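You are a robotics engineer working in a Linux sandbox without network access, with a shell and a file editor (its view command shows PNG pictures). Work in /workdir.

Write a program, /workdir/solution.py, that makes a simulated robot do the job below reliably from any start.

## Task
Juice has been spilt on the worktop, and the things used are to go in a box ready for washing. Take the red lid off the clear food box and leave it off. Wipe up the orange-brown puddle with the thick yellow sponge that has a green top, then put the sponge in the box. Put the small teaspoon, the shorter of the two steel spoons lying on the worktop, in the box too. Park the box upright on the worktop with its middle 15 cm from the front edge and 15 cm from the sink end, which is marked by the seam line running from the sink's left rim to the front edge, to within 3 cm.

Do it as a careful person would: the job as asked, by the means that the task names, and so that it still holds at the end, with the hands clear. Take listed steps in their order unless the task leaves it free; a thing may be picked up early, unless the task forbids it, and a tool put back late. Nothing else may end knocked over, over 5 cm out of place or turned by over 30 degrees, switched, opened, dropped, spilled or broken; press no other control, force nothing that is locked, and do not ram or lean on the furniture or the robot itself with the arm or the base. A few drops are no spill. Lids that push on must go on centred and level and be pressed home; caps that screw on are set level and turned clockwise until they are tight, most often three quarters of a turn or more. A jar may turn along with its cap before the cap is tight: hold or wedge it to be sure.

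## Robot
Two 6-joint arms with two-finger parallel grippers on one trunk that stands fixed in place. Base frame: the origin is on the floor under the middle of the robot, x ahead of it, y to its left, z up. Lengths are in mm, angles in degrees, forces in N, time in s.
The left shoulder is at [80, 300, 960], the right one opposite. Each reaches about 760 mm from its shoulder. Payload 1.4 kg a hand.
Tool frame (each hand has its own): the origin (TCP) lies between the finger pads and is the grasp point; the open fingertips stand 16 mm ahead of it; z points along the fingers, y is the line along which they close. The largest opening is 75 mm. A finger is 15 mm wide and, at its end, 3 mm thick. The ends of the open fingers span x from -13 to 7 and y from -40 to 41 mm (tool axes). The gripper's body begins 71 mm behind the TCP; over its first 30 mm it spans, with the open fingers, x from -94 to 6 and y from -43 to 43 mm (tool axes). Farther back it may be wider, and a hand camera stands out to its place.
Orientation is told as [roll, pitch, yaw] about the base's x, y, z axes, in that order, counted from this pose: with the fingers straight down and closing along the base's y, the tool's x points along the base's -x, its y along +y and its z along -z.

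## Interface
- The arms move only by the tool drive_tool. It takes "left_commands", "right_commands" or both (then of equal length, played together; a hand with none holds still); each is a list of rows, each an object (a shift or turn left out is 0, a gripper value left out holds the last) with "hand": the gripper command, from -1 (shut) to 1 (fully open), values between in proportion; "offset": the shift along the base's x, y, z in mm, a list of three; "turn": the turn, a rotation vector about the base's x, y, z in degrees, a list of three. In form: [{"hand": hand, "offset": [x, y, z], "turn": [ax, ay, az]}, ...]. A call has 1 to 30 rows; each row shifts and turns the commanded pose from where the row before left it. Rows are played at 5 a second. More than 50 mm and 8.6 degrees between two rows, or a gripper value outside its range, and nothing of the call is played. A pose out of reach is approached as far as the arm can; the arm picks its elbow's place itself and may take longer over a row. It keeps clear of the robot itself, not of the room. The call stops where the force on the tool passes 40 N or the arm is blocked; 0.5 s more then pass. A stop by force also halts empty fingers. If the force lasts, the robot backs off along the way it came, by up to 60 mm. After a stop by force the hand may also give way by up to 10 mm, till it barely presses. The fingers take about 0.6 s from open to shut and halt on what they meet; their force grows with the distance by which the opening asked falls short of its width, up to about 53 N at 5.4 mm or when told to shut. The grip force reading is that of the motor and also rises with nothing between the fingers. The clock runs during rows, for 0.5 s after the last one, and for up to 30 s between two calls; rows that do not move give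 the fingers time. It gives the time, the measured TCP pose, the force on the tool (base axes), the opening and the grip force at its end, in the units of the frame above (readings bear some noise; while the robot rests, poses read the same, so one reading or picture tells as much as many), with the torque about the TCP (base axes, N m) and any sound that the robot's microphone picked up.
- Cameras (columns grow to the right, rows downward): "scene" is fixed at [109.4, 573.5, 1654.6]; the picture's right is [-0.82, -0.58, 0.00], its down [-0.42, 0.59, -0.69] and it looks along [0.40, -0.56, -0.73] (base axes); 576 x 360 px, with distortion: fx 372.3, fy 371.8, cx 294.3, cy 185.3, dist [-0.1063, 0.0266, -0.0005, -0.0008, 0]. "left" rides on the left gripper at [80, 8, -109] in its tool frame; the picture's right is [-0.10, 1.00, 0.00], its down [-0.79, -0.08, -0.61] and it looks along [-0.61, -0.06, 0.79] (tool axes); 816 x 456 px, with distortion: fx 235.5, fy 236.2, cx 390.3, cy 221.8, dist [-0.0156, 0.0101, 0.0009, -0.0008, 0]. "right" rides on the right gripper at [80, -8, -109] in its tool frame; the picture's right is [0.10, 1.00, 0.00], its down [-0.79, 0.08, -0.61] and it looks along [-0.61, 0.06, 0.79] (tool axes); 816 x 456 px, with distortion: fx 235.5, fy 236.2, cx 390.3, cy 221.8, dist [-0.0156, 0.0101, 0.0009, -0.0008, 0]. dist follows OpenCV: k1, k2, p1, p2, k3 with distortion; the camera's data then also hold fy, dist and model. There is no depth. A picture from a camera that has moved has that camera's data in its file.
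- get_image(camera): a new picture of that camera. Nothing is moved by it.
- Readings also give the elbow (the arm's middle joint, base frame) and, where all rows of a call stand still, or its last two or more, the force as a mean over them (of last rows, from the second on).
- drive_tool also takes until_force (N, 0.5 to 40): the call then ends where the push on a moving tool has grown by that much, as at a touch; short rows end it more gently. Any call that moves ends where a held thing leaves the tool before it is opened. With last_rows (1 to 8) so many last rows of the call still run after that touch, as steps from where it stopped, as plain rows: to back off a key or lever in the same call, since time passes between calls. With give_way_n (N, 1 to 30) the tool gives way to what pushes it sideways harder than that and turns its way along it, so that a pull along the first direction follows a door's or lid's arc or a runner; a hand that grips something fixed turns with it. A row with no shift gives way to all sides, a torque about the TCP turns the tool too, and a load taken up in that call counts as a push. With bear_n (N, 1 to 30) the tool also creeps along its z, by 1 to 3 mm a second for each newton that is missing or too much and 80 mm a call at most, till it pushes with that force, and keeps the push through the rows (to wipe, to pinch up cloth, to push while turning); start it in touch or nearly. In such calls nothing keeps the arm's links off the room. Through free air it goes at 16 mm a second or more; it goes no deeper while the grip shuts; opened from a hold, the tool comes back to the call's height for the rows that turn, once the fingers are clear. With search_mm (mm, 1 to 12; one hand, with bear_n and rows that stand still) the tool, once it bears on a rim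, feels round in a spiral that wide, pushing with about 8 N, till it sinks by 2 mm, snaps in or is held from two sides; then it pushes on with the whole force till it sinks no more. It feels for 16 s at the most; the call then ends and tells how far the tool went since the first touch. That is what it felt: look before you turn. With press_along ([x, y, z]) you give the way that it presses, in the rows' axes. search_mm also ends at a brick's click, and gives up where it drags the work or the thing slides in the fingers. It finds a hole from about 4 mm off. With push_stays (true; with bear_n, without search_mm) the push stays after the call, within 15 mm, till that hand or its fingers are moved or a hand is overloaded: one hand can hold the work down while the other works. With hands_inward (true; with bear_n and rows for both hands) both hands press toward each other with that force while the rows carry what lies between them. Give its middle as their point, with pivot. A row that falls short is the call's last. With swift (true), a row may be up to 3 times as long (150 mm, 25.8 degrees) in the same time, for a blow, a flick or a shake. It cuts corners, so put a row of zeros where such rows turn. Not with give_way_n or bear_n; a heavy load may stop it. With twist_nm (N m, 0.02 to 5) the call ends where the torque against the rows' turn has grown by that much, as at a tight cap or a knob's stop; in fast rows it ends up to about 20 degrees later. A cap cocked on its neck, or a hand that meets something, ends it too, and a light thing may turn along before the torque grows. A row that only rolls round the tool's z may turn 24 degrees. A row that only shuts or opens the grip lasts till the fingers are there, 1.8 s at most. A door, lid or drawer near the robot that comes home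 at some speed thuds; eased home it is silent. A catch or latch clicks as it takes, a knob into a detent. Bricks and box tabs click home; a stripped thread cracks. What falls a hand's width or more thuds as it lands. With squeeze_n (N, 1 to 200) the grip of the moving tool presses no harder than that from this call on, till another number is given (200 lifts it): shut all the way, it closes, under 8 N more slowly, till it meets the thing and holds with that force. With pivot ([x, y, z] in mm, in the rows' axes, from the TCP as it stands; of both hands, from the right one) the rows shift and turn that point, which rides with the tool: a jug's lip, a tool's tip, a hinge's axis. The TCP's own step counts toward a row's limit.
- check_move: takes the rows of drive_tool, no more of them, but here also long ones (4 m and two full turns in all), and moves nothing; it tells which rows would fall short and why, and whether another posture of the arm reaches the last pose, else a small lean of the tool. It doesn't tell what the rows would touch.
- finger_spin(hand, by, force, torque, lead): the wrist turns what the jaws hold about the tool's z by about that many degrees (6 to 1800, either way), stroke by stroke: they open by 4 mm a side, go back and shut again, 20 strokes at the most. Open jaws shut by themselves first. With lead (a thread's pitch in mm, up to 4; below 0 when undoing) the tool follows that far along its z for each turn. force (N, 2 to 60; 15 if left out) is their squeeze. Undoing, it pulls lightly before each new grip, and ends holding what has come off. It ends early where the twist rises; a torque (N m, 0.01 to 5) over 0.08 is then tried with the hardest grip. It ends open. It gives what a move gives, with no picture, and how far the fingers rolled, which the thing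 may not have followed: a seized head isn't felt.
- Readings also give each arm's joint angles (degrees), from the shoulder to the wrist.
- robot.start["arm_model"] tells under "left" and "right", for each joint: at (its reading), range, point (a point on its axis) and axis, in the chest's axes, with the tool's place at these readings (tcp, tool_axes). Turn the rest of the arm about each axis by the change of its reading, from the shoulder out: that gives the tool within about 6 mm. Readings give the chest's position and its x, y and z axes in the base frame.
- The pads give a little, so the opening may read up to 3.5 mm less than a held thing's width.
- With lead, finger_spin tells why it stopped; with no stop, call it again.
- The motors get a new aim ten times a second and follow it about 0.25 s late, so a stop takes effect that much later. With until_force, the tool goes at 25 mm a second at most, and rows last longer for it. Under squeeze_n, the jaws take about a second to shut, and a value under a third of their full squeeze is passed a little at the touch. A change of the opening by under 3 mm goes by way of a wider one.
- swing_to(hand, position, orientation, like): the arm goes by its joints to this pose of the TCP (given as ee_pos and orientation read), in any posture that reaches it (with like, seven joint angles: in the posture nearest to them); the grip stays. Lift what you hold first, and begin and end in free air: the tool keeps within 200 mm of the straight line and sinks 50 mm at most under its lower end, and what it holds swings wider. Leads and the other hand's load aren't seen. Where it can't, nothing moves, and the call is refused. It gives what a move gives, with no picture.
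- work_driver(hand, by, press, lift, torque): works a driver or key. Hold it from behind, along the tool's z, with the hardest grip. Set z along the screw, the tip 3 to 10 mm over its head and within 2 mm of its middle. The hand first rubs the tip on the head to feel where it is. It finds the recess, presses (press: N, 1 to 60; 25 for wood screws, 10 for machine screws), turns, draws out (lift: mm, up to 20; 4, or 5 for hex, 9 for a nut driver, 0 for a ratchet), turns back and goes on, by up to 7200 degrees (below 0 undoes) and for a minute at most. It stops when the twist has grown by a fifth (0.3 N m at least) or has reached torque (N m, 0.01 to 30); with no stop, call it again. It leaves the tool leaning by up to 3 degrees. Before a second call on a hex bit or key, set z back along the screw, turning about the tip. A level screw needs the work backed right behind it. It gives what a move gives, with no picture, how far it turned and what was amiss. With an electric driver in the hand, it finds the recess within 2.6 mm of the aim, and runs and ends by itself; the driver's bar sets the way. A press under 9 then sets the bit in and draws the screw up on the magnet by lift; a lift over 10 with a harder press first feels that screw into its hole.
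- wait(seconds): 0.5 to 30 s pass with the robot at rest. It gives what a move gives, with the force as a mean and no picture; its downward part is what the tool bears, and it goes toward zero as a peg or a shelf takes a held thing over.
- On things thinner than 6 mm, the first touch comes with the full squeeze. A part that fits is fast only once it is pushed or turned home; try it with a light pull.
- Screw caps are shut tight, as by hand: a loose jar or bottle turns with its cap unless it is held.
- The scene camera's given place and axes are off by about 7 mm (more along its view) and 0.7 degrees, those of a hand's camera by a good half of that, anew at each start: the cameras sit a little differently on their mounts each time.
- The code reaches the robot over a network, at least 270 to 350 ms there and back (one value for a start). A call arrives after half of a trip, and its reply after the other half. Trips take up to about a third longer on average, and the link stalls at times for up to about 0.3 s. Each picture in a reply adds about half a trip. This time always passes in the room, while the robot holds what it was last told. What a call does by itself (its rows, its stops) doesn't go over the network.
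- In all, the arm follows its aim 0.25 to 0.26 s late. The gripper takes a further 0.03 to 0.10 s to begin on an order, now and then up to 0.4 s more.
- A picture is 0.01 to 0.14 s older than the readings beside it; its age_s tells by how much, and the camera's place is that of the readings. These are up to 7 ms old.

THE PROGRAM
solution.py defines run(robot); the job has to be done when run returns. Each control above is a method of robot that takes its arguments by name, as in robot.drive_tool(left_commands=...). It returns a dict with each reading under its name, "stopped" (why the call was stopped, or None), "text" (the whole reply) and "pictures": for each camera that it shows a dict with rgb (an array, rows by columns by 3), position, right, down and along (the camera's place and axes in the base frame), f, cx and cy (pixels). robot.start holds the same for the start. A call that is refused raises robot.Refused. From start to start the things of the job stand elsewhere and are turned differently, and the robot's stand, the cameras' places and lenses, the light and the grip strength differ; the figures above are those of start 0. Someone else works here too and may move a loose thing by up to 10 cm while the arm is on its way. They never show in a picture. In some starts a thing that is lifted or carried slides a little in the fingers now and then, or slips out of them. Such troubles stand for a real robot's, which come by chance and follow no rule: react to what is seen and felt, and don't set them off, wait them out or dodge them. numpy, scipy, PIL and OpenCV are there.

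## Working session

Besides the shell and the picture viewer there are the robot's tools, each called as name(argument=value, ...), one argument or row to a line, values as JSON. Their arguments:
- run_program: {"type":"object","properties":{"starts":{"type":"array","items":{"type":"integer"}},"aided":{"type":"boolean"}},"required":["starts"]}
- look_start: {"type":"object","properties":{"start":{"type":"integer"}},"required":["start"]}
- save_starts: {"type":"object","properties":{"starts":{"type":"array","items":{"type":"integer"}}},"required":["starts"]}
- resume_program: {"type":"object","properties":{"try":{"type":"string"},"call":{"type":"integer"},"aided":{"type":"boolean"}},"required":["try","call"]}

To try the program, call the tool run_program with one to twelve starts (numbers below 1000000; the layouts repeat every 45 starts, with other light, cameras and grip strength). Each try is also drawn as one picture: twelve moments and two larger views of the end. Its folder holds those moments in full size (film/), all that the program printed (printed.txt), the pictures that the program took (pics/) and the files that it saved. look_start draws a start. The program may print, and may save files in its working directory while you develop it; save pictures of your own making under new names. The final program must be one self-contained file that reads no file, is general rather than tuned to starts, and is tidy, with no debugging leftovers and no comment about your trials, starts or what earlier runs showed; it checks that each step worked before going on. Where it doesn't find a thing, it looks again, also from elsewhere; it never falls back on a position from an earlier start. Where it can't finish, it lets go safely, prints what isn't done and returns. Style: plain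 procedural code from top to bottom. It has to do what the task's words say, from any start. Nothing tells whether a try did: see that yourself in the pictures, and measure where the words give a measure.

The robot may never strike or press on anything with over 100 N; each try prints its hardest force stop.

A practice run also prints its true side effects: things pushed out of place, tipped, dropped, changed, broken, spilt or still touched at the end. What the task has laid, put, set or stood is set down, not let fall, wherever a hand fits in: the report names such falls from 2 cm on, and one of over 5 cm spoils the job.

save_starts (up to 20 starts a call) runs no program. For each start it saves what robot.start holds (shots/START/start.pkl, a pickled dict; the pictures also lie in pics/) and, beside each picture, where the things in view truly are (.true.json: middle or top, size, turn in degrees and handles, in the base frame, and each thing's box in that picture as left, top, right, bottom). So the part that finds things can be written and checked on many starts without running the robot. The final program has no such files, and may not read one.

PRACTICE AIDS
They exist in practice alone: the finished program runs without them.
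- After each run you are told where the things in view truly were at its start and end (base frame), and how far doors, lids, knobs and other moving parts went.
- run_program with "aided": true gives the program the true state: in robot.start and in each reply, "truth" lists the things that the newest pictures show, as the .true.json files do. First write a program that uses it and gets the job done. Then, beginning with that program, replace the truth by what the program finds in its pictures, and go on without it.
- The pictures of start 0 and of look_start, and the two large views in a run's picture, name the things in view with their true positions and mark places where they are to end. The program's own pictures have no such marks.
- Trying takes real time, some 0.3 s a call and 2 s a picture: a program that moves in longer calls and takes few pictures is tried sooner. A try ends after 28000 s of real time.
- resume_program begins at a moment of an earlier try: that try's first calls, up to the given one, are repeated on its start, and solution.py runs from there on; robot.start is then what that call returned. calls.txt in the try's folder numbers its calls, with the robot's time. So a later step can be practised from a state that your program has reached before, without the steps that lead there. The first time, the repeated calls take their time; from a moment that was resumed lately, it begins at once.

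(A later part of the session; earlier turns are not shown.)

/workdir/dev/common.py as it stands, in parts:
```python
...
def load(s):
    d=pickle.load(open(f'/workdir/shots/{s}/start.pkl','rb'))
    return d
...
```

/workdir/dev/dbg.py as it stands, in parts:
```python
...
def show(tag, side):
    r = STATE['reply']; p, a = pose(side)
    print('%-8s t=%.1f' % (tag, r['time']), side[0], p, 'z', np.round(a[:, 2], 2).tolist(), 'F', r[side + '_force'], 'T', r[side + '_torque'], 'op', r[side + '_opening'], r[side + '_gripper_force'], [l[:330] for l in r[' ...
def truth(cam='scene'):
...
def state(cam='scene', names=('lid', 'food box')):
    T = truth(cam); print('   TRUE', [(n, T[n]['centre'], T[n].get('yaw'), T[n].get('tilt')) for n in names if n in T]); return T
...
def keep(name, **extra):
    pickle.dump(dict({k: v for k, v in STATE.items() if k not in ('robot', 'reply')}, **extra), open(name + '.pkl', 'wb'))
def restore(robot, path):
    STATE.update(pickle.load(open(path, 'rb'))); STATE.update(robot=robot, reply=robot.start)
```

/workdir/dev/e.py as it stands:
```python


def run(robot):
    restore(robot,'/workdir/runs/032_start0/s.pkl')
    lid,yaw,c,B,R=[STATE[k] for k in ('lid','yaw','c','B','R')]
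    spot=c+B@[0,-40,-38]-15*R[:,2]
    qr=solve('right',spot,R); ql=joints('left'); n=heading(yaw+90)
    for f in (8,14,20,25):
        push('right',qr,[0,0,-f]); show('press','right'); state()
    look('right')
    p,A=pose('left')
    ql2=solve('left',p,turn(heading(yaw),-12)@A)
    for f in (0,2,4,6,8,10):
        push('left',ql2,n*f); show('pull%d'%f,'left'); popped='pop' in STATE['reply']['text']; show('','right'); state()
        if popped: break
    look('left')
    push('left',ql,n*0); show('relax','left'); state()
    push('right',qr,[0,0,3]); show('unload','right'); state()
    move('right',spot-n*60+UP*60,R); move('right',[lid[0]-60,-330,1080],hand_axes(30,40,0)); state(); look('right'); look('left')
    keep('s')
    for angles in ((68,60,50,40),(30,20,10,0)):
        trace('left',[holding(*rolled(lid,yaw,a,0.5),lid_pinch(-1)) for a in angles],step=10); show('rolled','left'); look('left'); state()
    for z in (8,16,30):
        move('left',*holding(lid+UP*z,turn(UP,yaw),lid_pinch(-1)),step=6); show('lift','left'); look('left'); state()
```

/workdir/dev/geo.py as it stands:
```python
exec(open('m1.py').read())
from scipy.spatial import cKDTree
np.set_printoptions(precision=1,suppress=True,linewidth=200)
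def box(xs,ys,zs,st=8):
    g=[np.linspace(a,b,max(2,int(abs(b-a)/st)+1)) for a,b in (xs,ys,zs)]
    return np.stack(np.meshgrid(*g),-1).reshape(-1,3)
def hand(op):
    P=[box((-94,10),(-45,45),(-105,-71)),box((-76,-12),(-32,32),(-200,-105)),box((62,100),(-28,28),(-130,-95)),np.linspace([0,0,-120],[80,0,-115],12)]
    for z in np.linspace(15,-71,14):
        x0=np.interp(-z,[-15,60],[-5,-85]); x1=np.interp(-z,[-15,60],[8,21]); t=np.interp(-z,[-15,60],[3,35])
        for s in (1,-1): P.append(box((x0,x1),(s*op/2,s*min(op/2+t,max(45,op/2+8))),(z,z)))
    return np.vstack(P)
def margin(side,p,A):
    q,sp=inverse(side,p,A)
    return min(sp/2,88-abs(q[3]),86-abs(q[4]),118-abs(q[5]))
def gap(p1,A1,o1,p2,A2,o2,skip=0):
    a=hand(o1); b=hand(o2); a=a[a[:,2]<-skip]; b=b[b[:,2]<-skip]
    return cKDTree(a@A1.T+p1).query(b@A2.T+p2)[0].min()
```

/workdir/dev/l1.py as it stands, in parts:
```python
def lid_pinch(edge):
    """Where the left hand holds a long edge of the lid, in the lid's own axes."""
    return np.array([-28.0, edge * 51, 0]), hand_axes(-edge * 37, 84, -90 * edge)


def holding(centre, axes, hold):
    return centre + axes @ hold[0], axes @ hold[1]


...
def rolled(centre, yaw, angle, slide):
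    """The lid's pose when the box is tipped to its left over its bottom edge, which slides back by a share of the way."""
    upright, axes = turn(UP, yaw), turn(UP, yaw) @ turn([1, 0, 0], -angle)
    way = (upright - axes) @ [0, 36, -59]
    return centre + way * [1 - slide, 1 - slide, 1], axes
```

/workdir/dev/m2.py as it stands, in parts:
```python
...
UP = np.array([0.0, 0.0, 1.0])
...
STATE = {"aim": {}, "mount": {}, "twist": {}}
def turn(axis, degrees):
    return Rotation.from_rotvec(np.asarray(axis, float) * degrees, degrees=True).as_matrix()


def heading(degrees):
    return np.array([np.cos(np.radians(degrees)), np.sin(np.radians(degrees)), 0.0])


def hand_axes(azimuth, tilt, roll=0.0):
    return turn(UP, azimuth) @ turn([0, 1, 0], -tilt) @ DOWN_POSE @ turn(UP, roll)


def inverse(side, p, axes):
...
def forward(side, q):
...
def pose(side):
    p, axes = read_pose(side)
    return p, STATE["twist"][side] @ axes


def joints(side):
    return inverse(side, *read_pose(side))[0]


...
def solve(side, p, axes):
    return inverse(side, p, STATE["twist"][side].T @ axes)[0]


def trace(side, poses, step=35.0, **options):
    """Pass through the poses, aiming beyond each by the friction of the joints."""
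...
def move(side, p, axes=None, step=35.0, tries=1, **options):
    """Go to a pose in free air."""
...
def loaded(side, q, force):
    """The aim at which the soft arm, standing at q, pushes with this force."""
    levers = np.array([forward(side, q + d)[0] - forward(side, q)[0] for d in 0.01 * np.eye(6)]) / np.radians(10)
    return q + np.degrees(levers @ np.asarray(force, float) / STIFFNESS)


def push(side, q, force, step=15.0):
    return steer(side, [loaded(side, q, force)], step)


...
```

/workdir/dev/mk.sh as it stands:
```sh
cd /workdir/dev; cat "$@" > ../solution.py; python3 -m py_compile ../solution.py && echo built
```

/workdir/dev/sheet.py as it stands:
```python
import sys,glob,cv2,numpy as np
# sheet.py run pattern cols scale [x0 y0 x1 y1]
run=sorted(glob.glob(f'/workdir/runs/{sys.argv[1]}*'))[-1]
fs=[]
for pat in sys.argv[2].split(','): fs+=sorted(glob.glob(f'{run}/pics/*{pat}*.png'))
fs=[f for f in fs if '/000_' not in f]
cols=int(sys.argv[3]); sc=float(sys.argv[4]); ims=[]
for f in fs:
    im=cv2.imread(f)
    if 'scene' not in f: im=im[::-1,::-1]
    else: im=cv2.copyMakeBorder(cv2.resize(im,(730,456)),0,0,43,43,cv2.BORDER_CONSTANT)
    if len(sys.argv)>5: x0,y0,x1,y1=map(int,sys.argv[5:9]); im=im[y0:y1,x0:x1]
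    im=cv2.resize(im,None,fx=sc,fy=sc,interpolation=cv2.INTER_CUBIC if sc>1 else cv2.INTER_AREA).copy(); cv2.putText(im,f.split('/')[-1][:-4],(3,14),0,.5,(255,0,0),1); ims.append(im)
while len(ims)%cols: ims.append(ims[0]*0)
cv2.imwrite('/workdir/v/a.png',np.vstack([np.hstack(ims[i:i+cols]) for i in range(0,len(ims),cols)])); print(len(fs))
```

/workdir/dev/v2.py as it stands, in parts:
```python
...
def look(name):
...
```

View /workdir/start0/pics/000_scene.png

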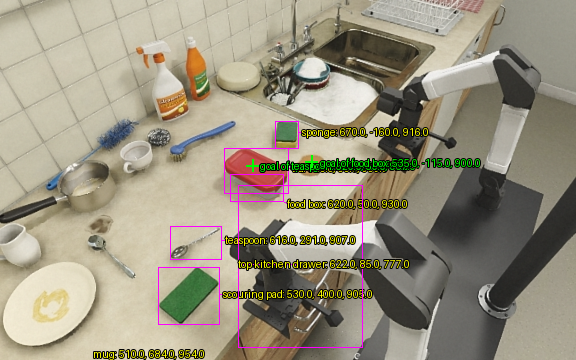

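```bash
cd /workdir; cat runs/029*/printed.txt | cut -c1-420; sed -n '/^def run/,$p' runs/029*/solution.py
```

```text
push     t=53.8 l [450.7 105.4 979.8] z [0.29, -0.67, -0.69] F [0.0, 1.4, 24.3] T [-0.11, -0.17, 0.02] op 0.0 40.8  []
   TRUE [('lid', [486.0, 46.0, 950.0], 29.0, 76), ('food box', [473.0, 71.0, 942.0], 29.0, 76)]
pre      t=56.5 r [ 450.9   37.9 1008. ] z [0.71, 0.41, -0.57] F [-4.1, -4.7, -2.9] T [0.01, -0.08, 0.01] op 45.0 0.0  []
at       t=59.8 r [463.9  44.3 997.7] z [0.71, 0.41, -0.57] F [4.9, 3.6, 1.9] T [-0.02, 0.06, 0.0] op 45.0 0.1  []
   TRUE [('lid', [486.0, 46.0, 951.0], 29.0, 74), ('food box', [473.0, 71.0, 943.0], 29.0, 74)]
grip     t=62.5 r [466.   41.7 997.6] z [0.72, 0.41, -0.57] F [2.2, 2.5, 0.4] T [-0.1, -0.05, -0.19] op 17.7 53.6  []
         t=62.5 l [449.6 106.8 978.7] z [0.29, -0.67, -0.69] F [-0.7, 1.7, 23.7] T [0.0, -0.19, 0.08] op 0.0 40.7  []
   TRUE [('lid', [486.0, 47.0, 952.0], 30.0, 73), ('food box', [472.0, 71.0, 943.0], 29.0, 73)]
pull4    t=64.8 r [468.3  38.5 997.4] z [0.73, 0.39, -0.57] F [-2.6, 1.9, -0.5] T [0.09, -0.06, 0.0] op 17.6 53.1  []
         t=64.8 l [450. 106. 979.] z [0.29, -0.67, -0.69] F [-0.6, 1.3, 22.5] T [-0.12, -0.16, 0.0] op 0.0 40.7  []
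   TRUE [('lid', [487.0, 46.0, 951.0], 30.0, 74), ('food box', [473.0, 71.0, 943.0], 30.0, 74)]
pull7    t=67.2 r [473.3  30.3 997.3] z [0.73, 0.37, -0.57] F [-1.9, 4.0, 1.0] T [-0.03, -0.06, 0.01] op 16.6 53.1  ['heard: pop']
         t=67.2 l [451.9 103.6 979.5] z [0.3, -0.67, -0.68] F [-1.2, -1.2, 21.7] T [-0.15, -0.17, 0.03] op 0.0 41.1  ['heard: pop']
   TRUE [('lid', [490.0, 41.0, 949.0], 29.0, 79), ('food box', [474.0, 68.0, 942.0], 30.0, 77)]
pull10   t=69.6 r [474.6  28.9 997.2] z [0.73, 0.37, -0.57] F [-3.6, 6.2, 0.1] T [-0.04, -0.07, 0.05] op 16.5 53.1  []
         t=69.6 l [452.3 103.4 979.7] z [0.3, -0.67, -0.68] F [-1.3, -0.6, 21.7] T [-0.11, -0.21, -0.01] op 0.0 40.0  []
   TRUE [('lid', [490.0, 41.0, 949.0], 29.0, 79), ('food box', [475.0, 68.0, 942.0], 30.0, 77)]
pull13   t=72.0 r [476.   27.1 997.3] z [0.73, 0.37, -0.57] F [-4.0, 10.3, 0.4] T [-0.03, 0.04, 0.13] op 16.5 52.8  []
         t=72.0 l [453.1 103.2 979.9] z [0.3, -0.67, -0.68] F [-1.0, -0.4, 21.0] T [-0.1, -0.17, -0.03] op 0.0 40.7  []
   TRUE [('lid', [491.0, 40.0, 949.0], 29.0, 79), ('food box', [475.0, 67.0, 942.0], 30.0, 77)]
pull16   t=74.3 r [477.9  24.6 997.1] z [0.74, 0.37, -0.57] F [-6.1, 7.9, 0.6] T [0.16, 0.0, 0.48] op 16.4 52.7  []
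         t=74.3 l [454.1 102.1 980.3] z [0.31, -0.67, -0.67] F [-1.7, -1.8, 19.9] T [-0.12, -0.17, 0.0] op 0.0 40.7  []
   TRUE [('lid', [492.0, 38.0, 949.0], 29.0, 79), ('food box', [477.0, 65.0, 942.0], 31.0, 78)]
pull19   t=77.0 r [512.6 -39.6 996.4] z [0.8, 0.16, -0.58] F [-1.2, -1.4, 0.7] T [-0.02, 0.04, 0.01] op 15.9 52.2 stopped in row 2 (left hand): the force on the tool passed its limit a []
         t=77.0 l [438.1 116.8 922.4] z [0.22, -0.58, -0.78] F [2.3, -0.1, 1.0] T [-0.09, -0.01, 0.02] op 0.0 0.0 stopped in row 2 (left hand): the force on the tool passed its limit a []
   TRUE [('lid', [534.0, -42.0, 949.0], 17.0, 75), ('food box', [524.0, -8.0, 941.0], 18.0, 80)]
def run(robot):
    restore(robot,'/workdir/runs/028_start0/s.pkl')
    q=STATE['q']; lid=STATE['lid']; psi=STATE['psi']
    B=turn(UP,psi)@turn([1,0,0],-14); n=turn(UP,psi)@[0,-1,0]
    R=hand_axes(psi,55)
    at=lid+B@[-20,0,47]+n*3
    push('left',q,[0,0,-25]); show('push','left'); state()
    move('right',at-R[:,2]*20,R,tries=2); look('right'); show('pre','right')
    move('right',at-R[:,2]*3,R,step=6,tries=2); look('right'); show('at','right'); state()
    grip('right',0); show('grip','right'); show('','left'); state(); look('right')
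    qr=joints('right'); keep('s',qr=qr)
    for f in (4,7,10,13,16,19,22):
        push('right',qr,n*f,tip=0); show('pull%d'%f,'right'); show('','left'); T=state(); look('right')
        if np.linalg.norm(np.array(T['lid']['centre'])-lid)>25: break
```

```bash
cd /workdir/dev; cat > t10.py <<'EOF'
exec(open('m2.py').read())
import pickle
np.set_printoptions(precision=1,suppress=True,linewidth=200)
S=pickle.load(open('/workdir/runs/032_start0/s.pkl','rb')); STATE.update(S)
c,B,R=S['c'],S['B'],S['R']
qr=solve('right',c+B@[0,-40,-38]-15*R[:,2],R)
S9=pickle.load(open('/workdir/runs/028_start0/s.pkl','rb')); ql=S9['q']
for side,q in (('right',qr),('left',ql)):
    print(side,q)
    for f in (8,14,20,25):
        a=loaded(side,q,[0,0,-f]); p0,A0=forward(side,q); p1,A1=forward(side,a)
        print(f,a-q,p1-p0,np.linalg.norm(p1-p0).round(1),np.degrees(Rotation.from_matrix(A1@A0.T).magnitude()).round(1))
EOF
python3 t10.py; grep -n "tip" m1.py | head -20; cat ../runs/033*/printed.txt | cut -c1-330 | head -8; grep -l "blocked" ../runs/*/printed.txt
```

```text
right [24.8 38.8 66.8 35.5 32.  56.1]
8 [ 0.   3.   2.   4.3 -3.9 -1.4] [-11.3 -15.2 -53. ] 56.3 9.6
14 [ 0.   5.2  3.6  7.6 -6.8 -2.4] [-23.9 -28.8 -90. ] 97.5 16.8
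20 [ 0.   7.5  5.1 10.8 -9.7 -3.4] [ -39.7  -44.3 -124.1] 137.6 24.0
25 [  0.    9.3   6.4  13.5 -12.1  -4.3] [ -55.   -58.4 -149.9] 170.0 30.1
left [ -9.4  17.8  98.8  30.  -39.3 -45.4]
8 [0.  2.3 1.8 3.1 4.5 1.4] [-11.1  11.6 -38.8] 41.9 7.9
14 [0.  4.  3.2 5.5 7.9 2.4] [-22.6  21.3 -66. ] 73.0 13.9
20 [ 0.   5.8  4.6  7.8 11.3  3.5] [-36.6  32.  -91.4] 103.5 19.9
25 [ 0.   7.2  5.7  9.8 14.1  4.4] [ -49.9   41.4 -110.8] 128.4 25.0
press    t=61.7 r [501.6  33.7 986.2] z [0.28, 0.68, -0.68] F [2.1, -0.3, 8.7] T [-0.03, -0.11, -0.08] op 0.0 39.0  []
   TRUE [('lid', [531.0, 88.0, 950.0], -33.0, 77), ('food box', [516.0, 64.0, 944.0], -33.0, 77)]
press    t=65.2 r [501.   36.4 986.9] z [0.28, 0.7, -0.65] F [-1.0, 0.1, 1.0] T [0.09, -0.07, 0.06] op 0.0 38.7 stopped in row 8 (right hand): the arm was blocked (hand on something  []
   TRUE [('lid', [531.0, 89.0, 949.0], -33.0, 76), ('food box', [516.0, 66.0, 942.0], -33.0, 76)]
pull0    t=67.6 l [ 507.7   99.6 1013.4] z [0.7, -0.38, -0.6] F [-4.1, 1.9, -1.2] T [0.46, 0.01, -0.07] op 15.6 53.2  []
         t=67.6 r [504.1  39.2 991.4] z [0.3, 0.71, -0.63] F [0.3, 0.5, 0.1] T [0.04, -0.06, 0.01] op 0.0 39.1  []
   TRUE [('lid', [533.0, 94.0, 950.0], -33.0, 84), ('food box', [518.0, 69.0, 947.0], -33.0, 84)]
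pull2    t=69.2 l [ 508.5  101.5 1013.6] z [0.71, -0.38, -0.6] F [0.1, -1.8, 1.4] T [0.33, 0.17, -0.03] op 15.6 52.8  []
../runs/033_start0/printed.txt
../runs/034_start0/printed.txt
```

```bash
cd /workdir/dev; sed -i "s/exec(open('m1.py').read())/exec(open('m2.py').read())/" geo.py; cat > t11.py <<'EOF'
exec(open('geo.py').read())
exec(open('l1.py').read())
import itertools
for pos in ((500,50),(500,100),(400,0)):
  yaw=-32; lid=np.array([*pos,960.])
  c,B=rolled(lid,yaw,76,0.5); pl,Al=holding(c,B,lid_pinch(-1))
  res=[]
  for az,tilt,roll,u in itertools.product((60,70,80,95,110),(25,32,40,48),(45,90,-90,-60),(-20,0,20)):
    R=hand_axes(yaw+az,tilt,roll); p=c+B@[u,-40,-40]-15*R[:,2]
    m=margin('right',p,R)
    if m<5: continue
    q=inverse('right',p,R)[0]
    off=np.linalg.norm(forward('right',loaded('right',q,[0,0,-18]))[0]-p)
    g=gap(pl,Al,16,p,R,0,skip=10)
    if g>10: res.append((round(off),round(g),round(m),az,tilt,roll,u))
  res.sort(); print(pos)
  best=0
  for r in res:
    if r[1]>best: best=r[1]; print('  ',r)
  print([r for r in res if r[3:]==(95,48,90,0)])
EOF
python3 t11.py
```

```text
(500, 50)
   (107, 21, 6, 110, 40, 90, 0)
   (109, 45, 8, 110, 48, 45, 20)
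[(130, 26, 38, 95, 48, 90, 0)]
(500, 100)
   (120, 11, 8, 110, 48, 45, -20)
   (125, 30, 10, 110, 48, 90, 0)
   (134, 36, 15, 95, 48, 45, 20)
[(142, 26, 29, 95, 48, 90, 0)]
(400, 0)
   (66, 18, 18, 110, 25, 45, 20)
   (74, 26, 28, 110, 32, 45, 20)
   (80, 29, 31, 110, 32, 90, 20)
   (82, 36, 40, 110, 40, 45, 20)
   (90, 45, 49, 110, 48, 45, 20)
[(110, 26, 55, 95, 48, 90, 0)]
```

```bash
cd /workdir/dev; sed -i 's/for f in (8,14,20,25):/for f in (8,16):/' e.py; sh mk.sh m2.py v2.py l1.py dbg.py e.py
```

```text
built
```

resume_program(
  try="runs/032_start0",
  call=49,
  aided=true,
)

```text
start 0: the program ran to its end; ended at 103 s after 42 calls; force stops 0; side effects: food box is still touched; food box/cap is still touched; sponge was laid on the spill, not wiped over it; picture: runs/035_start0/film.png
truly, at the start (base frame, mm): food box middle [620.0, 50.0, 930.0], turned 0.0 degrees; sponge middle [670.0, -160.0, 916.0]; teaspoon middle [616.0, 291.0, 907.0], turned 78.0 degrees; worktop top [760.0, 520.0, 900.0], turned -90.0 degrees; scouring pad middle [530.0, 400.0, 905.0]; top kitchen drawer middle [622.0, 85.0, 777.0], slid to 0.0 (shut 0.0, open 475.0); lid middle [620.0, 50.0, 959.0], turned 0.0 degrees; mug middle [510.0, 684.0, 954.0], turned -90.0 degrees
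truly, at the end (base frame, mm): food box middle [507.0, 48.0, 941.0], turned -28.0 degrees; sponge middle [670.0, -160.0, 916.0]; teaspoon middle [616.0, 291.0, 907.0], turned 78.0 degrees; worktop top [760.0, 520.0, 900.0], turned -90.0 degrees; lid middle [512.0, 51.0, 979.0], turned -29.0 degrees; top kitchen drawer middle [622.0, 85.0, 777.0], slid to 0.0 (shut 0.0, open 475.0); second kitchen drawer middle [622.0, 85.0, 634.0], slid to 0.0 (shut 0.0, open 475.0); scouring pad middle [530.0, 400.0, 905.0]; dish brush middle [875.0, 0.0, 920.0], turned 82.0 degrees
truly, parts that move: top kitchen drawer slides from 0 (shut) to 475 (open) mm: 0 at the start, 0 to 0 on the way, 0 at the end; second kitchen drawer slides from 0 (shut) to 475 (open) mm: 0 at the start, 0 to 0 on the way, 0 at the end
 F [-4.1, -5.8, -0.6] T [0.38, -0.03, -0.2] op 15.9 52.8 ["left joints allow a turn about the tool's z of: [110.0, -130.0]", 'heard: pop']
         t=74.5 r [505.6  38.1 982.9] z [0.31, 0.69, -0.65] F [-1.1, 1.2, 12.4] T [0.17, -0.13, 0.05] op 0.0 38.5 ["left joints allow a turn about the tool's z of: [110.0, -130.0]", 'heard: pop']
   TRUE [('lid', [535.0, 97.0, 949.0], -32.0, 83), ('food box', [519.0, 72.0, 944.0], -33.0, 80)]
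relax    t=77.3 l [ 504.4   92.7 1012.1] z [0.73, -0.33, -0.59] F [2.9, 1.7, -0.2] T [-0.16, -0.08, -0.07] op 15.9 52.9 ["left joints allow a turn about the tool's z of: [100.0, -130.0]"]
   TRUE [('lid', [534.0, 96.0, 950.0], -32.0, 76), ('food box', [518.0, 70.0, 942.0], -33.0, 77)]
unload   t=80.7 r [504.4  39.3 994.2] z [0.3, 0.71, -0.63] F [-1.0, -0.2, -2.9] T [-0.02, -0.07, 0.0] op 0.0 39.9 ["right joints allow a turn about the tool's z of: [60.0, -180.0]"]
   TRUE [('lid', [534.0, 95.0, 949.0], -32.0, 76), ('food box', [518.0, 70.0, 942.0], -32.0, 77)]
   TRUE [('lid', [534.0, 94.0, 949.0], -32.0, 76), ('food box', [518.0, 69.0, 942.0], -32.0, 76)]
rolled   t=90.1 l [ 477.    38.5 1014.4] z [0.89, -0.05, -0.45] F [-0.1, 1.1, 3.1] T [-0.22, -0.06, -0.11] op 15.7 53.2 ["left joints allow a turn about the tool's z of: [80.0, -150.0]"]
   TRUE [('lid', [523.0, 63.0, 970.0], -33.0, 42), ('food box', [511.0, 45.0, 947.0], -33.0, 43)]
rolled   t=94.3 l [460.3  10.1 973.2] z [0.98, 0.16, -0.09] F [-1.1, 1.5, 4.5] T [-0.06, -0.24, -0.12] op 15.6 53.2 ["left joints allow a turn about the tool's z of: [40.0, -190.0]"]
   TRUE [('lid', [515.0, 47.0, 964.0], -29.0, 3), ('food box', [513.0, 46.0, 933.0], -30.0, 2)]
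lift     t=97.1 l [461.3  10.1 976.6] z [0.98, 0.16, -0.1] F [2.4, -1.4, -3.6] T [-0.03, -0.28, -0.06] op 15.6 52.9 ["left joints allow a turn about the tool's z of: [40.0, -190.0]"]
   TRUE [('lid', [514.0, 47.0, 965.0], -29.0, 5), ('food box', [513.0, 47.0, 934.0], -29.0, 3)]
lift     t=99.4 l [459.7  12.9 978.5] z [0.98, 0.16, -0.11] F [2.9, -3.1, -1.9] T [-0.15, -0.15, -0.05] op 15.6 52.9 ["left joints allow a turn about the tool's z of: [40.0, -190.0]"]
   TRUE [('lid', [513.0, 50.0, 967.0], -29.0, 5), ('food box', [510.0, 50.0, 935.0], -29.0, 4)]
lift     t=102.2 l [459.4  14.  990.6] z [0.98, 0.16, -0.12] F [-0.7, 1.6, -4.4] T [-0.14, -0.04, 0.0] op 15.6 52.5 ["left joints allow a turn about the tool's z of: [40.0, -190.0]"]
   TRUE [('lid', [512.0, 51.0, 979.0], -29.0, 7), ('food box', [507.0, 48.0, 941.0], -28.0, 13)]
```

```bash
cd /workdir; cat runs/035*/printed.txt | cut -c1-260 | head -24; python3 dev/sheet.py 035 left,right 3 0.6
```

```text
press    t=61.7 r [501.6  33.7 986.2] z [0.28, 0.68, -0.68] F [2.1, -0.3, 8.7] T [-0.03, -0.11, -0.08] op 0.0 39.0 ["right joints allow a turn about the tool's z of: [60.0, -180.0]"]
   TRUE [('lid', [531.0, 88.0, 950.0], -33.0, 77), ('food box', [516.0, 64.0, 944.0], -33.0, 77)]
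press    t=63.9 r [500.1  33.7 981.8] z [0.28, 0.68, -0.68] F [2.2, 0.2, 16.1] T [0.02, -0.27, -0.08] op 0.0 38.6 ["right joints allow a turn about the tool's z of: [60.0, -180.0]"]
   TRUE [('lid', [531.0, 89.0, 949.0], -33.0, 76), ('food box', [515.0, 65.0, 942.0], -33.0, 76)]
pull0    t=66.5 l [ 507.    97.9 1012.8] z [0.71, -0.39, -0.59] F [-2.3, 1.0, 0.1] T [0.66, -0.41, 0.0] op 15.9 53.2 ["left joints allow a turn about the tool's z of: [110.0, -120.0]"]
         t=66.5 r [504.9  37.4 984.7] z [0.31, 0.7, -0.65] F [-4.0, -0.8, 12.0] T [0.15, -0.24, -0.07] op 0.0 39.0 ["left joints allow a turn about the tool's z of: [110.0, -120.0]"]
   TRUE [('lid', [533.0, 93.0, 949.0], -33.0, 82), ('food box', [517.0, 69.0, 945.0], -33.0, 82)]
pull2    t=68.2 l [ 507.7   99.4 1012.8] z [0.71, -0.39, -0.59] F [1.5, -2.0, 1.5] T [0.55, -0.13, -0.04] op 15.9 53.3 ["left joints allow a turn about the tool's z of: [110.0, -120.0]"]
         t=68.2 r [505.2  37.8 985.1] z [0.31, 0.7, -0.65] F [-2.3, -1.6, 11.9] T [0.19, -0.22, 0.05] op 0.0 39.4 ["left joints allow a turn about the tool's z of: [110.0, -120.0]"]
   TRUE [('lid', [533.0, 93.0, 949.0], -33.0, 82), ('food box', [518.0, 69.0, 945.0], -33.0, 82)]
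pull4    t=69.7 l [ 508.2  100.9 1012.8] z [0.71, -0.39, -0.59] F [-2.7, -1.8, 0.0] T [0.58, -0.27, -0.04] op 15.9 52.9 ["left joints allow a turn about the tool's z of: [110.0, -120.0]"]
         t=69.7 r [505.3  37.8 985.1] z [0.31, 0.7, -0.65] F [-1.6, -0.3, 13.8] T [0.17, -0.17, 0.01] op 0.0 39.2 ["left joints allow a turn about the tool's z of: [110.0, -120.0]"]
   TRUE [('lid', [533.0, 94.0, 949.0], -33.0, 82), ('food box', [518.0, 69.0, 945.0], -33.0, 82)]
pull6    t=71.3 l [ 508.8  102.5 1013. ] z [0.71, -0.38, -0.59] F [-1.1, -3.1, 0.0] T [0.5, -0.12, -0.25] op 15.9 53.1 ["left joints allow a turn about the tool's z of: [110.0, -120.0]"]
         t=71.3 r [505.4  38.2 985.4] z [0.31, 0.7, -0.64] F [-1.2, 0.2, 11.9] T [0.19, -0.12, 0.02] op 0.0 39.6 ["left joints allow a turn about the tool's z of: [110.0, -120.0]"]
   TRUE [('lid', [533.0, 94.0, 949.0], -33.0, 82), ('food box', [518.0, 70.0, 946.0], -33.0, 82)]
pull8    t=72.9 l [ 509.1  103.2 1012.9] z [0.71, -0.38, -0.59] F [-2.7, -4.4, 1.4] T [0.36, -0.12, -0.27] op 15.9 52.9 ["left joints allow a turn about the tool's z of: [110.0, -120.0]"]
         t=72.9 r [505.6  38.3 985.4] z [0.31, 0.7, -0.64] F [-0.6, 0.2, 12.4] T [0.18, -0.15, 0.07] op 0.0 38.8 ["left joints allow a turn about the tool's z of: [110.0, -120.0]"]
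   TRUE [('lid', [534.0, 94.0, 949.0], -33.0, 83), ('food box', [518.0, 70.0, 946.0], -33.0, 82)]
pull10   t=74.5 l [ 510.9  107.4 1012.8] z [0.71, -0.37, -0.59] F [-4.1, -5.8, -0.6] T [0.38, -0.03, -0.2] op 15.9 52.8 ["left joints allow a turn about the tool's z of: [110.0, -130.0]", 'heard: pop']
         t=74.5 r [505.6  38.1 982.9] z [0.31, 0.69, -0.65] F [-1.1, 1.2, 12.4] T [0.17, -0.13, 0.05] op 0.0 38.5 ["left joints allow a turn about the tool's z of: [110.0, -130.0]", 'heard: pop']
   TRUE [('lid', [535.0, 97.0, 949.0], -32.0, 83), ('food box', [519.0, 72.0, 944.0], -33.0, 80)]
relax    t=77.3 l [ 504.4   92.7 1012.1] z [0.73, -0.33, -0.59] F [2.9, 1.7, -0.2] T [-0.16, -0.08, -0.07] op 15.9 52.9 ["left joints allow a turn about the tool's z of: [100.0, -130.0]"]
   TRUE [('lid', [534.0, 96.0, 950.0], -32.0, 76), ('food box', [518.0, 70.0, 942.0], -33.0, 77)]
9
```

View /workdir/v/a.png

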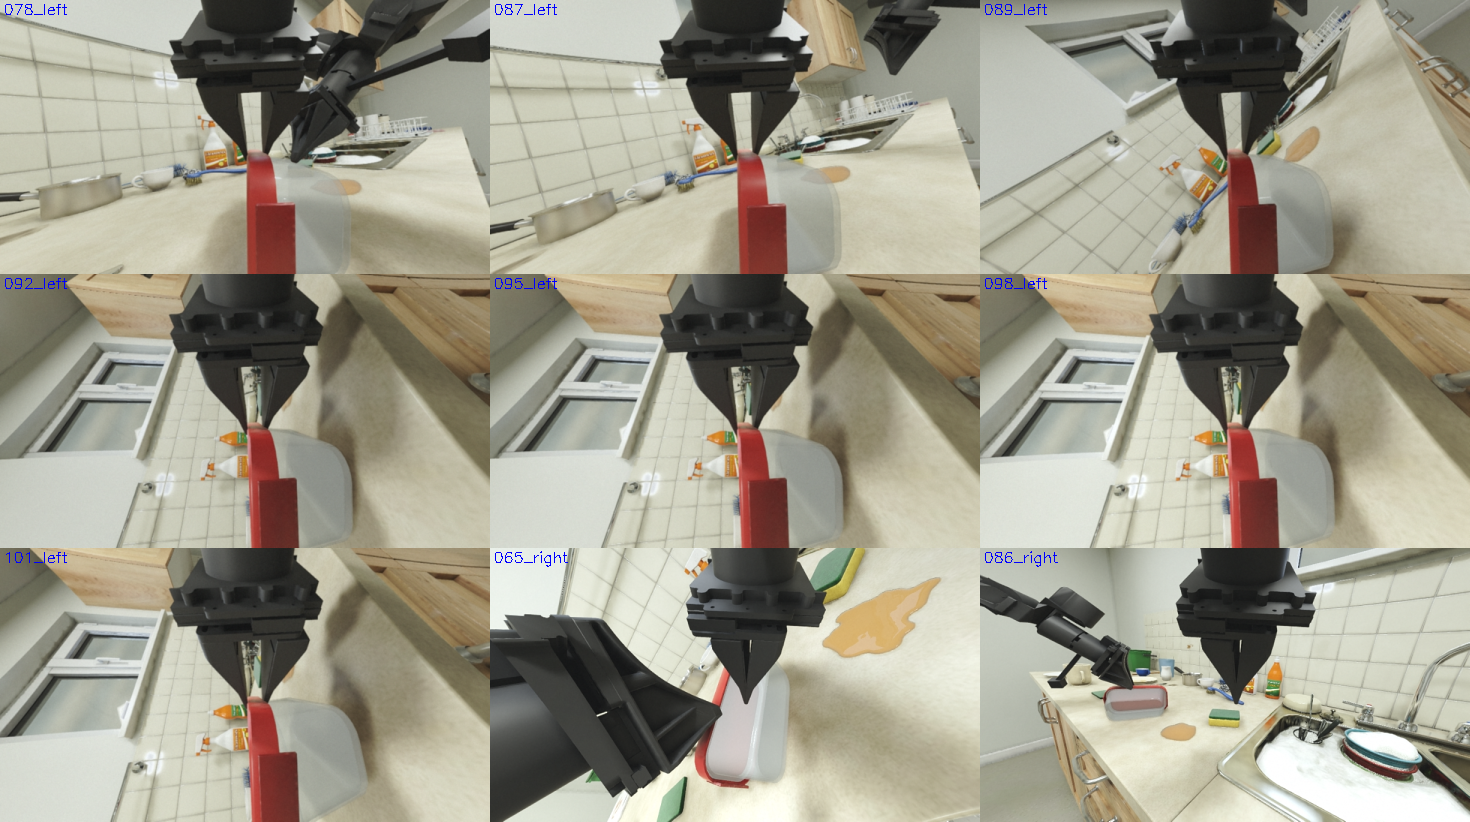

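```bash
cd /workdir/dev; cat > e.py <<'EOF'


def run(robot):
    restore(robot,'/workdir/runs/032_start0/s.pkl')
    lid,yaw,c,B,R=[STATE[k] for k in ('lid','yaw','c','B','R')]
    spot=c+B@[0,-40,-38]-15*R[:,2]
    qr=solve('right',spot,R); ql=joints('left'); n=heading(yaw+90)
    push('right',qr,[0,0,-16]); show('press','right'); state()
    p,A=pose('left')
    ql2=solve('left',p,turn(heading(yaw),-8)@A)
    for f in (4,7,9,11,13,15):
        push('left',ql2,n*f); show('pull%d'%f,'left'); popped='pop' in STATE['reply']['text']; show('','right'); state()
        if popped: break
    push('left',ql,n*2); show('relax','left'); state()
    push('right',qr,[0,0,-7]); show('ease','right'); state()
    p,A=pose('left')
    for swing,out,rise in ((8,0,0),(15,0,2),(20,0,8),(22,3,16),(22,25,25),(22,60,40)):
        trace('left',[(p+n*out+UP*rise,turn(heading(yaw),swing)@A)],step=8); show('swing','left'); look('left'); state()
    push('right',qr,[0,0,3]); show('unload','right'); state()
    move('right',spot-n*60+UP*60,R); look('right'); move('right',[lid[0]-60,-330,1080],hand_axes(30,40,0)); state(); look('right'); look('left'); look('scene')
    keep('s')
EOF
sed -i "s/not l.startswith(('left_','right_','time','chest'))/not l.startswith(('left','right','time','chest','stops so'))/" dbg.py
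sh mk.sh m2.py v2.py l1.py dbg.py e.py
```

```text
built
```

resume_program(
  try="runs/032_start0",
  call=49,
  aided=true,
)

```text
start 0: the program ran to its end; ended at 98 s after 39 calls; force stops 0; side effects: food box tipped; food box/cap is still touched; sponge was laid on the spill, not wiped over it; picture: runs/036_start0/film.png
truly, at the start (base frame, mm): food box middle [620.0, 50.0, 930.0], turned 0.0 degrees; sponge middle [670.0, -160.0, 916.0]; teaspoon middle [616.0, 291.0, 907.0], turned 78.0 degrees; worktop top [760.0, 520.0, 900.0], turned -90.0 degrees; scouring pad middle [530.0, 400.0, 905.0]; top kitchen drawer middle [622.0, 85.0, 777.0], slid to 0.0 (shut 0.0, open 475.0); lid middle [620.0, 50.0, 959.0], turned 0.0 degrees; mug middle [510.0, 684.0, 954.0], turned -90.0 degrees
truly, at the end (base frame, mm): food box middle [529.0, 104.0, 941.0], turned -32.0 degrees; sponge middle [670.0, -160.0, 916.0]; teaspoon middle [616.0, 291.0, 907.0], turned 78.0 degrees; worktop top [760.0, 520.0, 900.0], turned -90.0 degrees; lid middle [567.0, 165.0, 989.0], turned -31.0 degrees; scouring pad middle [530.0, 400.0, 905.0]; top kitchen drawer middle [622.0, 85.0, 777.0], slid to 0.0 (shut 0.0, open 475.0); dish brush middle [875.0, 0.0, 920.0], turned 82.0 degrees; plain spoon middle [756.0, 442.0, 905.0], turned -2.0 degrees; second kitchen drawer middle [622.0, 85.0, 634.0], slid to 0.0 (shut 0.0, open 475.0); teacup middle [950.0, 200.0, 931.0], turned 110.0 degrees
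truly, parts that move: top kitchen drawer slides from 0 (shut) to 475 (open) mm: 0 at the start, 0 to 0 on the way, 0 at the end; second kitchen drawer slides from 0 (shut) to 475 (open) mm: 0 at the start, 0 to 0 on the way, 0 at the end
, -33.0, 81), ('food box', [517.0, 69.0, 945.0], -33.0, 81)]
pull9    t=67.8 l [ 509.4  104.7 1012.5] z [0.73, -0.34, -0.6] F [-4.0, -6.2, -0.1] T [0.34, -0.1, -0.05] op 15.7 53.0 ['heard: pop']
         t=67.8 r [504.4  36.6 981. ] z [0.3, 0.68, -0.67] F [0.0, 0.9, 12.4] T [0.15, -0.2, 0.02] op 0.0 38.7 ['heard: pop']
   TRUE [('lid', [535.0, 97.0, 949.0], -32.0, 80), ('food box', [519.0, 72.0, 943.0], -33.0, 78)]
relax    t=69.9 l [ 505.8   96.7 1012.5] z [0.74, -0.3, -0.6] F [3.4, 0.3, 0.5] T [-0.13, 0.01, -0.03] op 15.7 53.3 []
   TRUE [('lid', [535.0, 98.0, 950.0], -31.0, 77), ('food box', [518.0, 72.0, 942.0], -33.0, 77)]
ease     t=72.3 r [504.8  36.6 983.5] z [0.3, 0.68, -0.67] F [-7.7, -2.5, 2.1] T [0.12, -0.12, -0.03] op 0.0 39.7 []
   TRUE [('lid', [535.0, 98.0, 949.0], -31.0, 77), ('food box', [518.0, 72.0, 942.0], -33.0, 77)]
swing    t=74.0 l [ 505.9   94.4 1013.2] z [0.77, -0.25, -0.58] F [1.5, -0.2, 2.6] T [-0.22, -0.02, -0.08] op 15.6 52.9 []
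   TRUE [('lid', [538.0, 101.0, 952.0], -32.0, 71), ('food box', [519.0, 72.0, 943.0], -34.0, 76)]
swing    t=76.5 l [ 503.6   89.3 1014.5] z [0.81, -0.21, -0.55] F [0.5, 0.0, 3.9] T [-0.47, 0.08, -0.24] op 15.6 53.5 []
   TRUE [('lid', [539.0, 100.0, 956.0], -32.0, 65), ('food box', [520.0, 71.0, 944.0], -36.0, 72)]
swing    t=78.9 l [ 503.    88.8 1016.1] z [0.82, -0.17, -0.54] F [-1.1, 0.7, 1.2] T [-0.31, -0.13, -0.16] op 15.6 52.4 []
   TRUE [('lid', [540.0, 101.0, 959.0], -32.0, 61), ('food box', [520.0, 71.0, 944.0], -36.0, 71)]
swing    t=81.5 l [ 503.2   90.3 1019.6] z [0.83, -0.15, -0.54] F [-3.4, 4.2, -6.3] T [-0.23, -0.31, -0.12] op 15.6 53.1 []
   TRUE [('lid', [540.0, 104.0, 963.0], -33.0, 59), ('food box', [520.0, 74.0, 946.0], -36.0, 68)]
swing    t=84.4 l [ 515.7  126.9 1030.5] z [0.84, -0.07, -0.53] F [-0.1, -0.8, -3.6] T [-0.08, 0.0, -0.03] op 15.5 52.6 []
   TRUE [('lid', [552.0, 144.0, 975.0], -29.0, 56), ('food box', [529.0, 104.0, 941.0], -32.0, 81)]
swing    t=87.2 l [ 530.8  149.9 1044.7] z [0.83, -0.11, -0.54] F [-1.7, -1.0, -3.3] T [-0.05, -0.07, 0.12] op 15.5 53.4 []
   TRUE [('lid', [566.0, 164.0, 988.0], -31.0, 58), ('food box', [529.0, 104.0, 941.0], -32.0, 81)]
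unload   t=90.2 r [504.8  39.5 997.2] z [0.3, 0.7, -0.64] F [1.5, 0.5, -1.3] T [-0.09, 0.02, -0.03] op 0.0 39.3 []
   TRUE [('lid', [566.0, 164.0, 988.0], -31.0, 58), ('food box', [529.0, 104.0, 941.0], -32.0, 81)]
   TRUE [('lid', [567.0, 165.0, 989.0], -31.0, 58), ('food box', [529.0, 104.0, 941.0], -32.0, 81)]
```

```bash
cd /workdir; cat runs/036*/printed.txt | cut -c1-200; python3 dev/sheet.py 036 left,right 3 0.6
```

```text
press    t=62.5 r [500.   32.8 982. ] z [0.28, 0.67, -0.69] F [2.0, -0.6, 16.2] T [-0.04, -0.2, -0.16] op 0.0 38.9 []
   TRUE [('lid', [530.0, 89.0, 949.0], -33.0, 76), ('food box', [515.0, 65.0, 942.0], -33.0, 76)]
pull4    t=64.4 l [ 506.4   97.8 1012.7] z [0.72, -0.36, -0.6] F [-1.1, -4.0, 1.7] T [0.62, 0.05, -0.02] op 15.7 53.1 []
         t=64.4 r [503.3  36.5 984.2] z [0.29, 0.68, -0.67] F [1.8, 0.4, 14.3] T [0.1, -0.21, 0.06] op 0.0 38.8 []
   TRUE [('lid', [532.0, 92.0, 949.0], -33.0, 80), ('food box', [517.0, 68.0, 944.0], -33.0, 80)]
pull7    t=66.2 l [ 507.2  100.  1012.6] z [0.72, -0.35, -0.6] F [-5.1, -3.5, -0.6] T [0.44, 0.02, -0.13] op 15.7 52.6 []
         t=66.2 r [504.3  36.2 984.5] z [0.3, 0.68, -0.67] F [0.5, 0.9, 12.8] T [0.16, -0.17, 0.04] op 0.0 39.0 []
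   TRUE [('lid', [533.0, 93.0, 949.0], -33.0, 81), ('food box', [517.0, 69.0, 945.0], -33.0, 81)]
pull9    t=67.8 l [ 509.4  104.7 1012.5] z [0.73, -0.34, -0.6] F [-4.0, -6.2, -0.1] T [0.34, -0.1, -0.05] op 15.7 53.0 ['heard: pop']
         t=67.8 r [504.4  36.6 981. ] z [0.3, 0.68, -0.67] F [0.0, 0.9, 12.4] T [0.15, -0.2, 0.02] op 0.0 38.7 ['heard: pop']
   TRUE [('lid', [535.0, 97.0, 949.0], -32.0, 80), ('food box', [519.0, 72.0, 943.0], -33.0, 78)]
relax    t=69.9 l [ 505.8   96.7 1012.5] z [0.74, -0.3, -0.6] F [3.4, 0.3, 0.5] T [-0.13, 0.01, -0.03] op 15.7 53.3 []
   TRUE [('lid', [535.0, 98.0, 950.0], -31.0, 77), ('food box', [518.0, 72.0, 942.0], -33.0, 77)]
ease     t=72.3 r [504.8  36.6 983.5] z [0.3, 0.68, -0.67] F [-7.7, -2.5, 2.1] T [0.12, -0.12, -0.03] op 0.0 39.7 []
   TRUE [('lid', [535.0, 98.0, 949.0], -31.0, 77), ('food box', [518.0, 72.0, 942.0], -33.0, 77)]
swing    t=74.0 l [ 505.9   94.4 1013.2] z [0.77, -0.25, -0.58] F [1.5, -0.2, 2.6] T [-0.22, -0.02, -0.08] op 15.6 52.9 []
   TRUE [('lid', [538.0, 101.0, 952.0], -32.0, 71), ('food box', [519.0, 72.0, 943.0], -34.0, 76)]
swing    t=76.5 l [ 503.6   89.3 1014.5] z [0.81, -0.21, -0.55] F [0.5, 0.0, 3.9] T [-0.47, 0.08, -0.24] op 15.6 53.5 []
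   TRUE [('lid', [539.0, 100.0, 956.0], -32.0, 65), ('food box', [520.0, 71.0, 944.0], -36.0, 72)]
swing    t=78.9 l [ 503.    88.8 1016.1] z [0.82, -0.17, -0.54] F [-1.1, 0.7, 1.2] T [-0.31, -0.13, -0.16] op 15.6 52.4 []
   TRUE [('lid', [540.0, 101.0, 959.0], -32.0, 61), ('food box', [520.0, 71.0, 944.0], -36.0, 71)]
swing    t=81.5 l [ 503.2   90.3 1019.6] z [0.83, -0.15, -0.54] F [-3.4, 4.2, -6.3] T [-0.23, -0.31, -0.12] op 15.6 53.1 []
   TRUE [('lid', [540.0, 104.0, 963.0], -33.0, 59), ('food box', [520.0, 74.0, 946.0], -36.0, 68)]
swing    t=84.4 l [ 515.7  126.9 1030.5] z [0.84, -0.07, -0.53] F [-0.1, -0.8, -3.6] T [-0.08, 0.0, -0.03] op 15.5 52.6 []
   TRUE [('lid', [552.0, 144.0, 975.0], -29.0, 56), ('food box', [529.0, 104.0, 941.0], -32.0, 81)]
swing    t=87.2 l [ 530.8  149.9 1044.7] z [0.83, -0.11, -0.54] F [-1.7, -1.0, -3.3] T [-0.05, -0.07, 0.12] op 15.5 53.4 []
   TRUE [('lid', [566.0, 164.0, 988.0], -31.0, 58), ('food box', [529.0, 104.0, 941.0], -32.0, 81)]
unload   t=90.2 r [504.8  39.5 997.2] z [0.3, 0.7, -0.64] F [1.5, 0.5, -1.3] T [-0.09, 0.02, -0.03] op 0.0 39.3 []
   TRUE [('lid', [566.0, 164.0, 988.0], -31.0, 58), ('food box', [529.0, 104.0, 941.0], -32.0, 81)]
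   TRUE [('lid', [567.0, 165.0, 989.0], -31.0, 58), ('food box', [529.0, 104.0, 941.0], -32.0, 81)]
9
```

View /workdir/v/a.png

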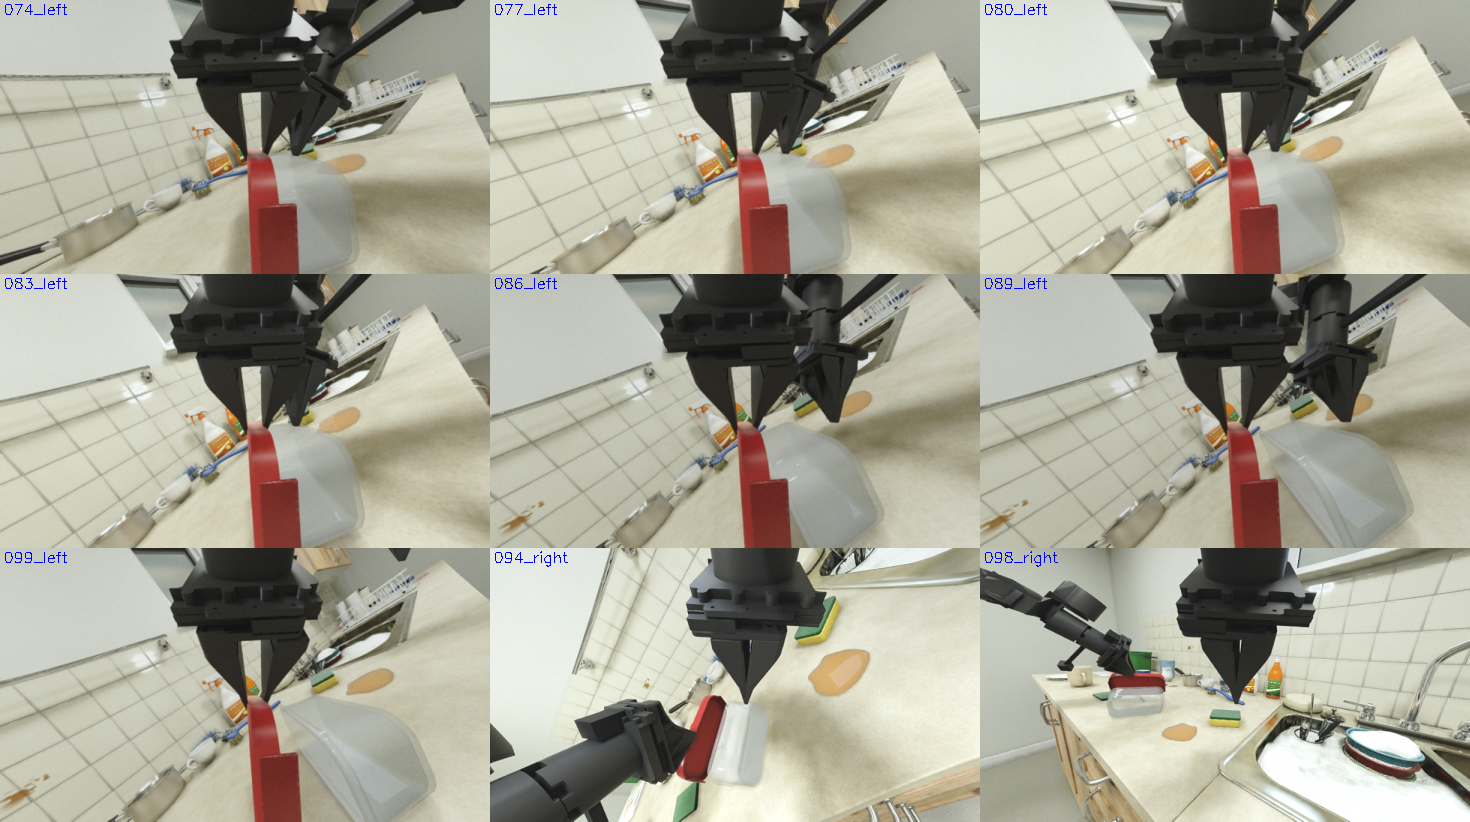

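```bash
cd /workdir/dev; cat > e.py <<'EOF'


def run(robot):
    restore(robot,'/workdir/runs/032_start0/s.pkl')
    lid,yaw,c,B,R=[STATE[k] for k in ('lid','yaw','c','B','R')]
    spot=c+B@[0,-40,-38]-15*R[:,2]
    qr=solve('right',spot,R); ql=joints('left'); n=heading(yaw+90)
    push('right',qr,[0,0,-16]); show('press','right'); state()
    p,A=pose('left')
    ql2=solve('left',p,turn(heading(yaw),-8)@A)
    for f in (4,7,9,11,13,15):
        push('left',ql2,n*f); show('pull%d'%f,'left'); popped='pop' in STATE['reply']['text']; state()
        if popped: break
    keep('s',qr=qr,ql=ql)
    push('left',joints('left'),n*2); show('relax','left'); state()
    push('right',joints('right'),n*4+[0,0,-14]); show('ease','right'); state()
    p,A=pose('left')
    for swing,out,rise in ((6,0,2),(12,0,5),(16,0,10),(18,2,18),(18,25,25),(18,60,40)):
        trace('left',[(p+n*out+UP*rise,turn(heading(yaw),swing)@A)],step=8); show('swing','left'); show('','right'); look('left'); state()
    push('right',joints('right'),[0,0,3]); show('unload','right'); state()
    move('right',spot-n*60+UP*60,R); look('right'); move('right',[lid[0]-60,-330,1080],hand_axes(30,40,0)); state(); look('right'); look('left'); look('scene')
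    keep('t')
EOF
sh mk.sh m2.py v2.py l1.py dbg.py e.py
```

```text
built
```

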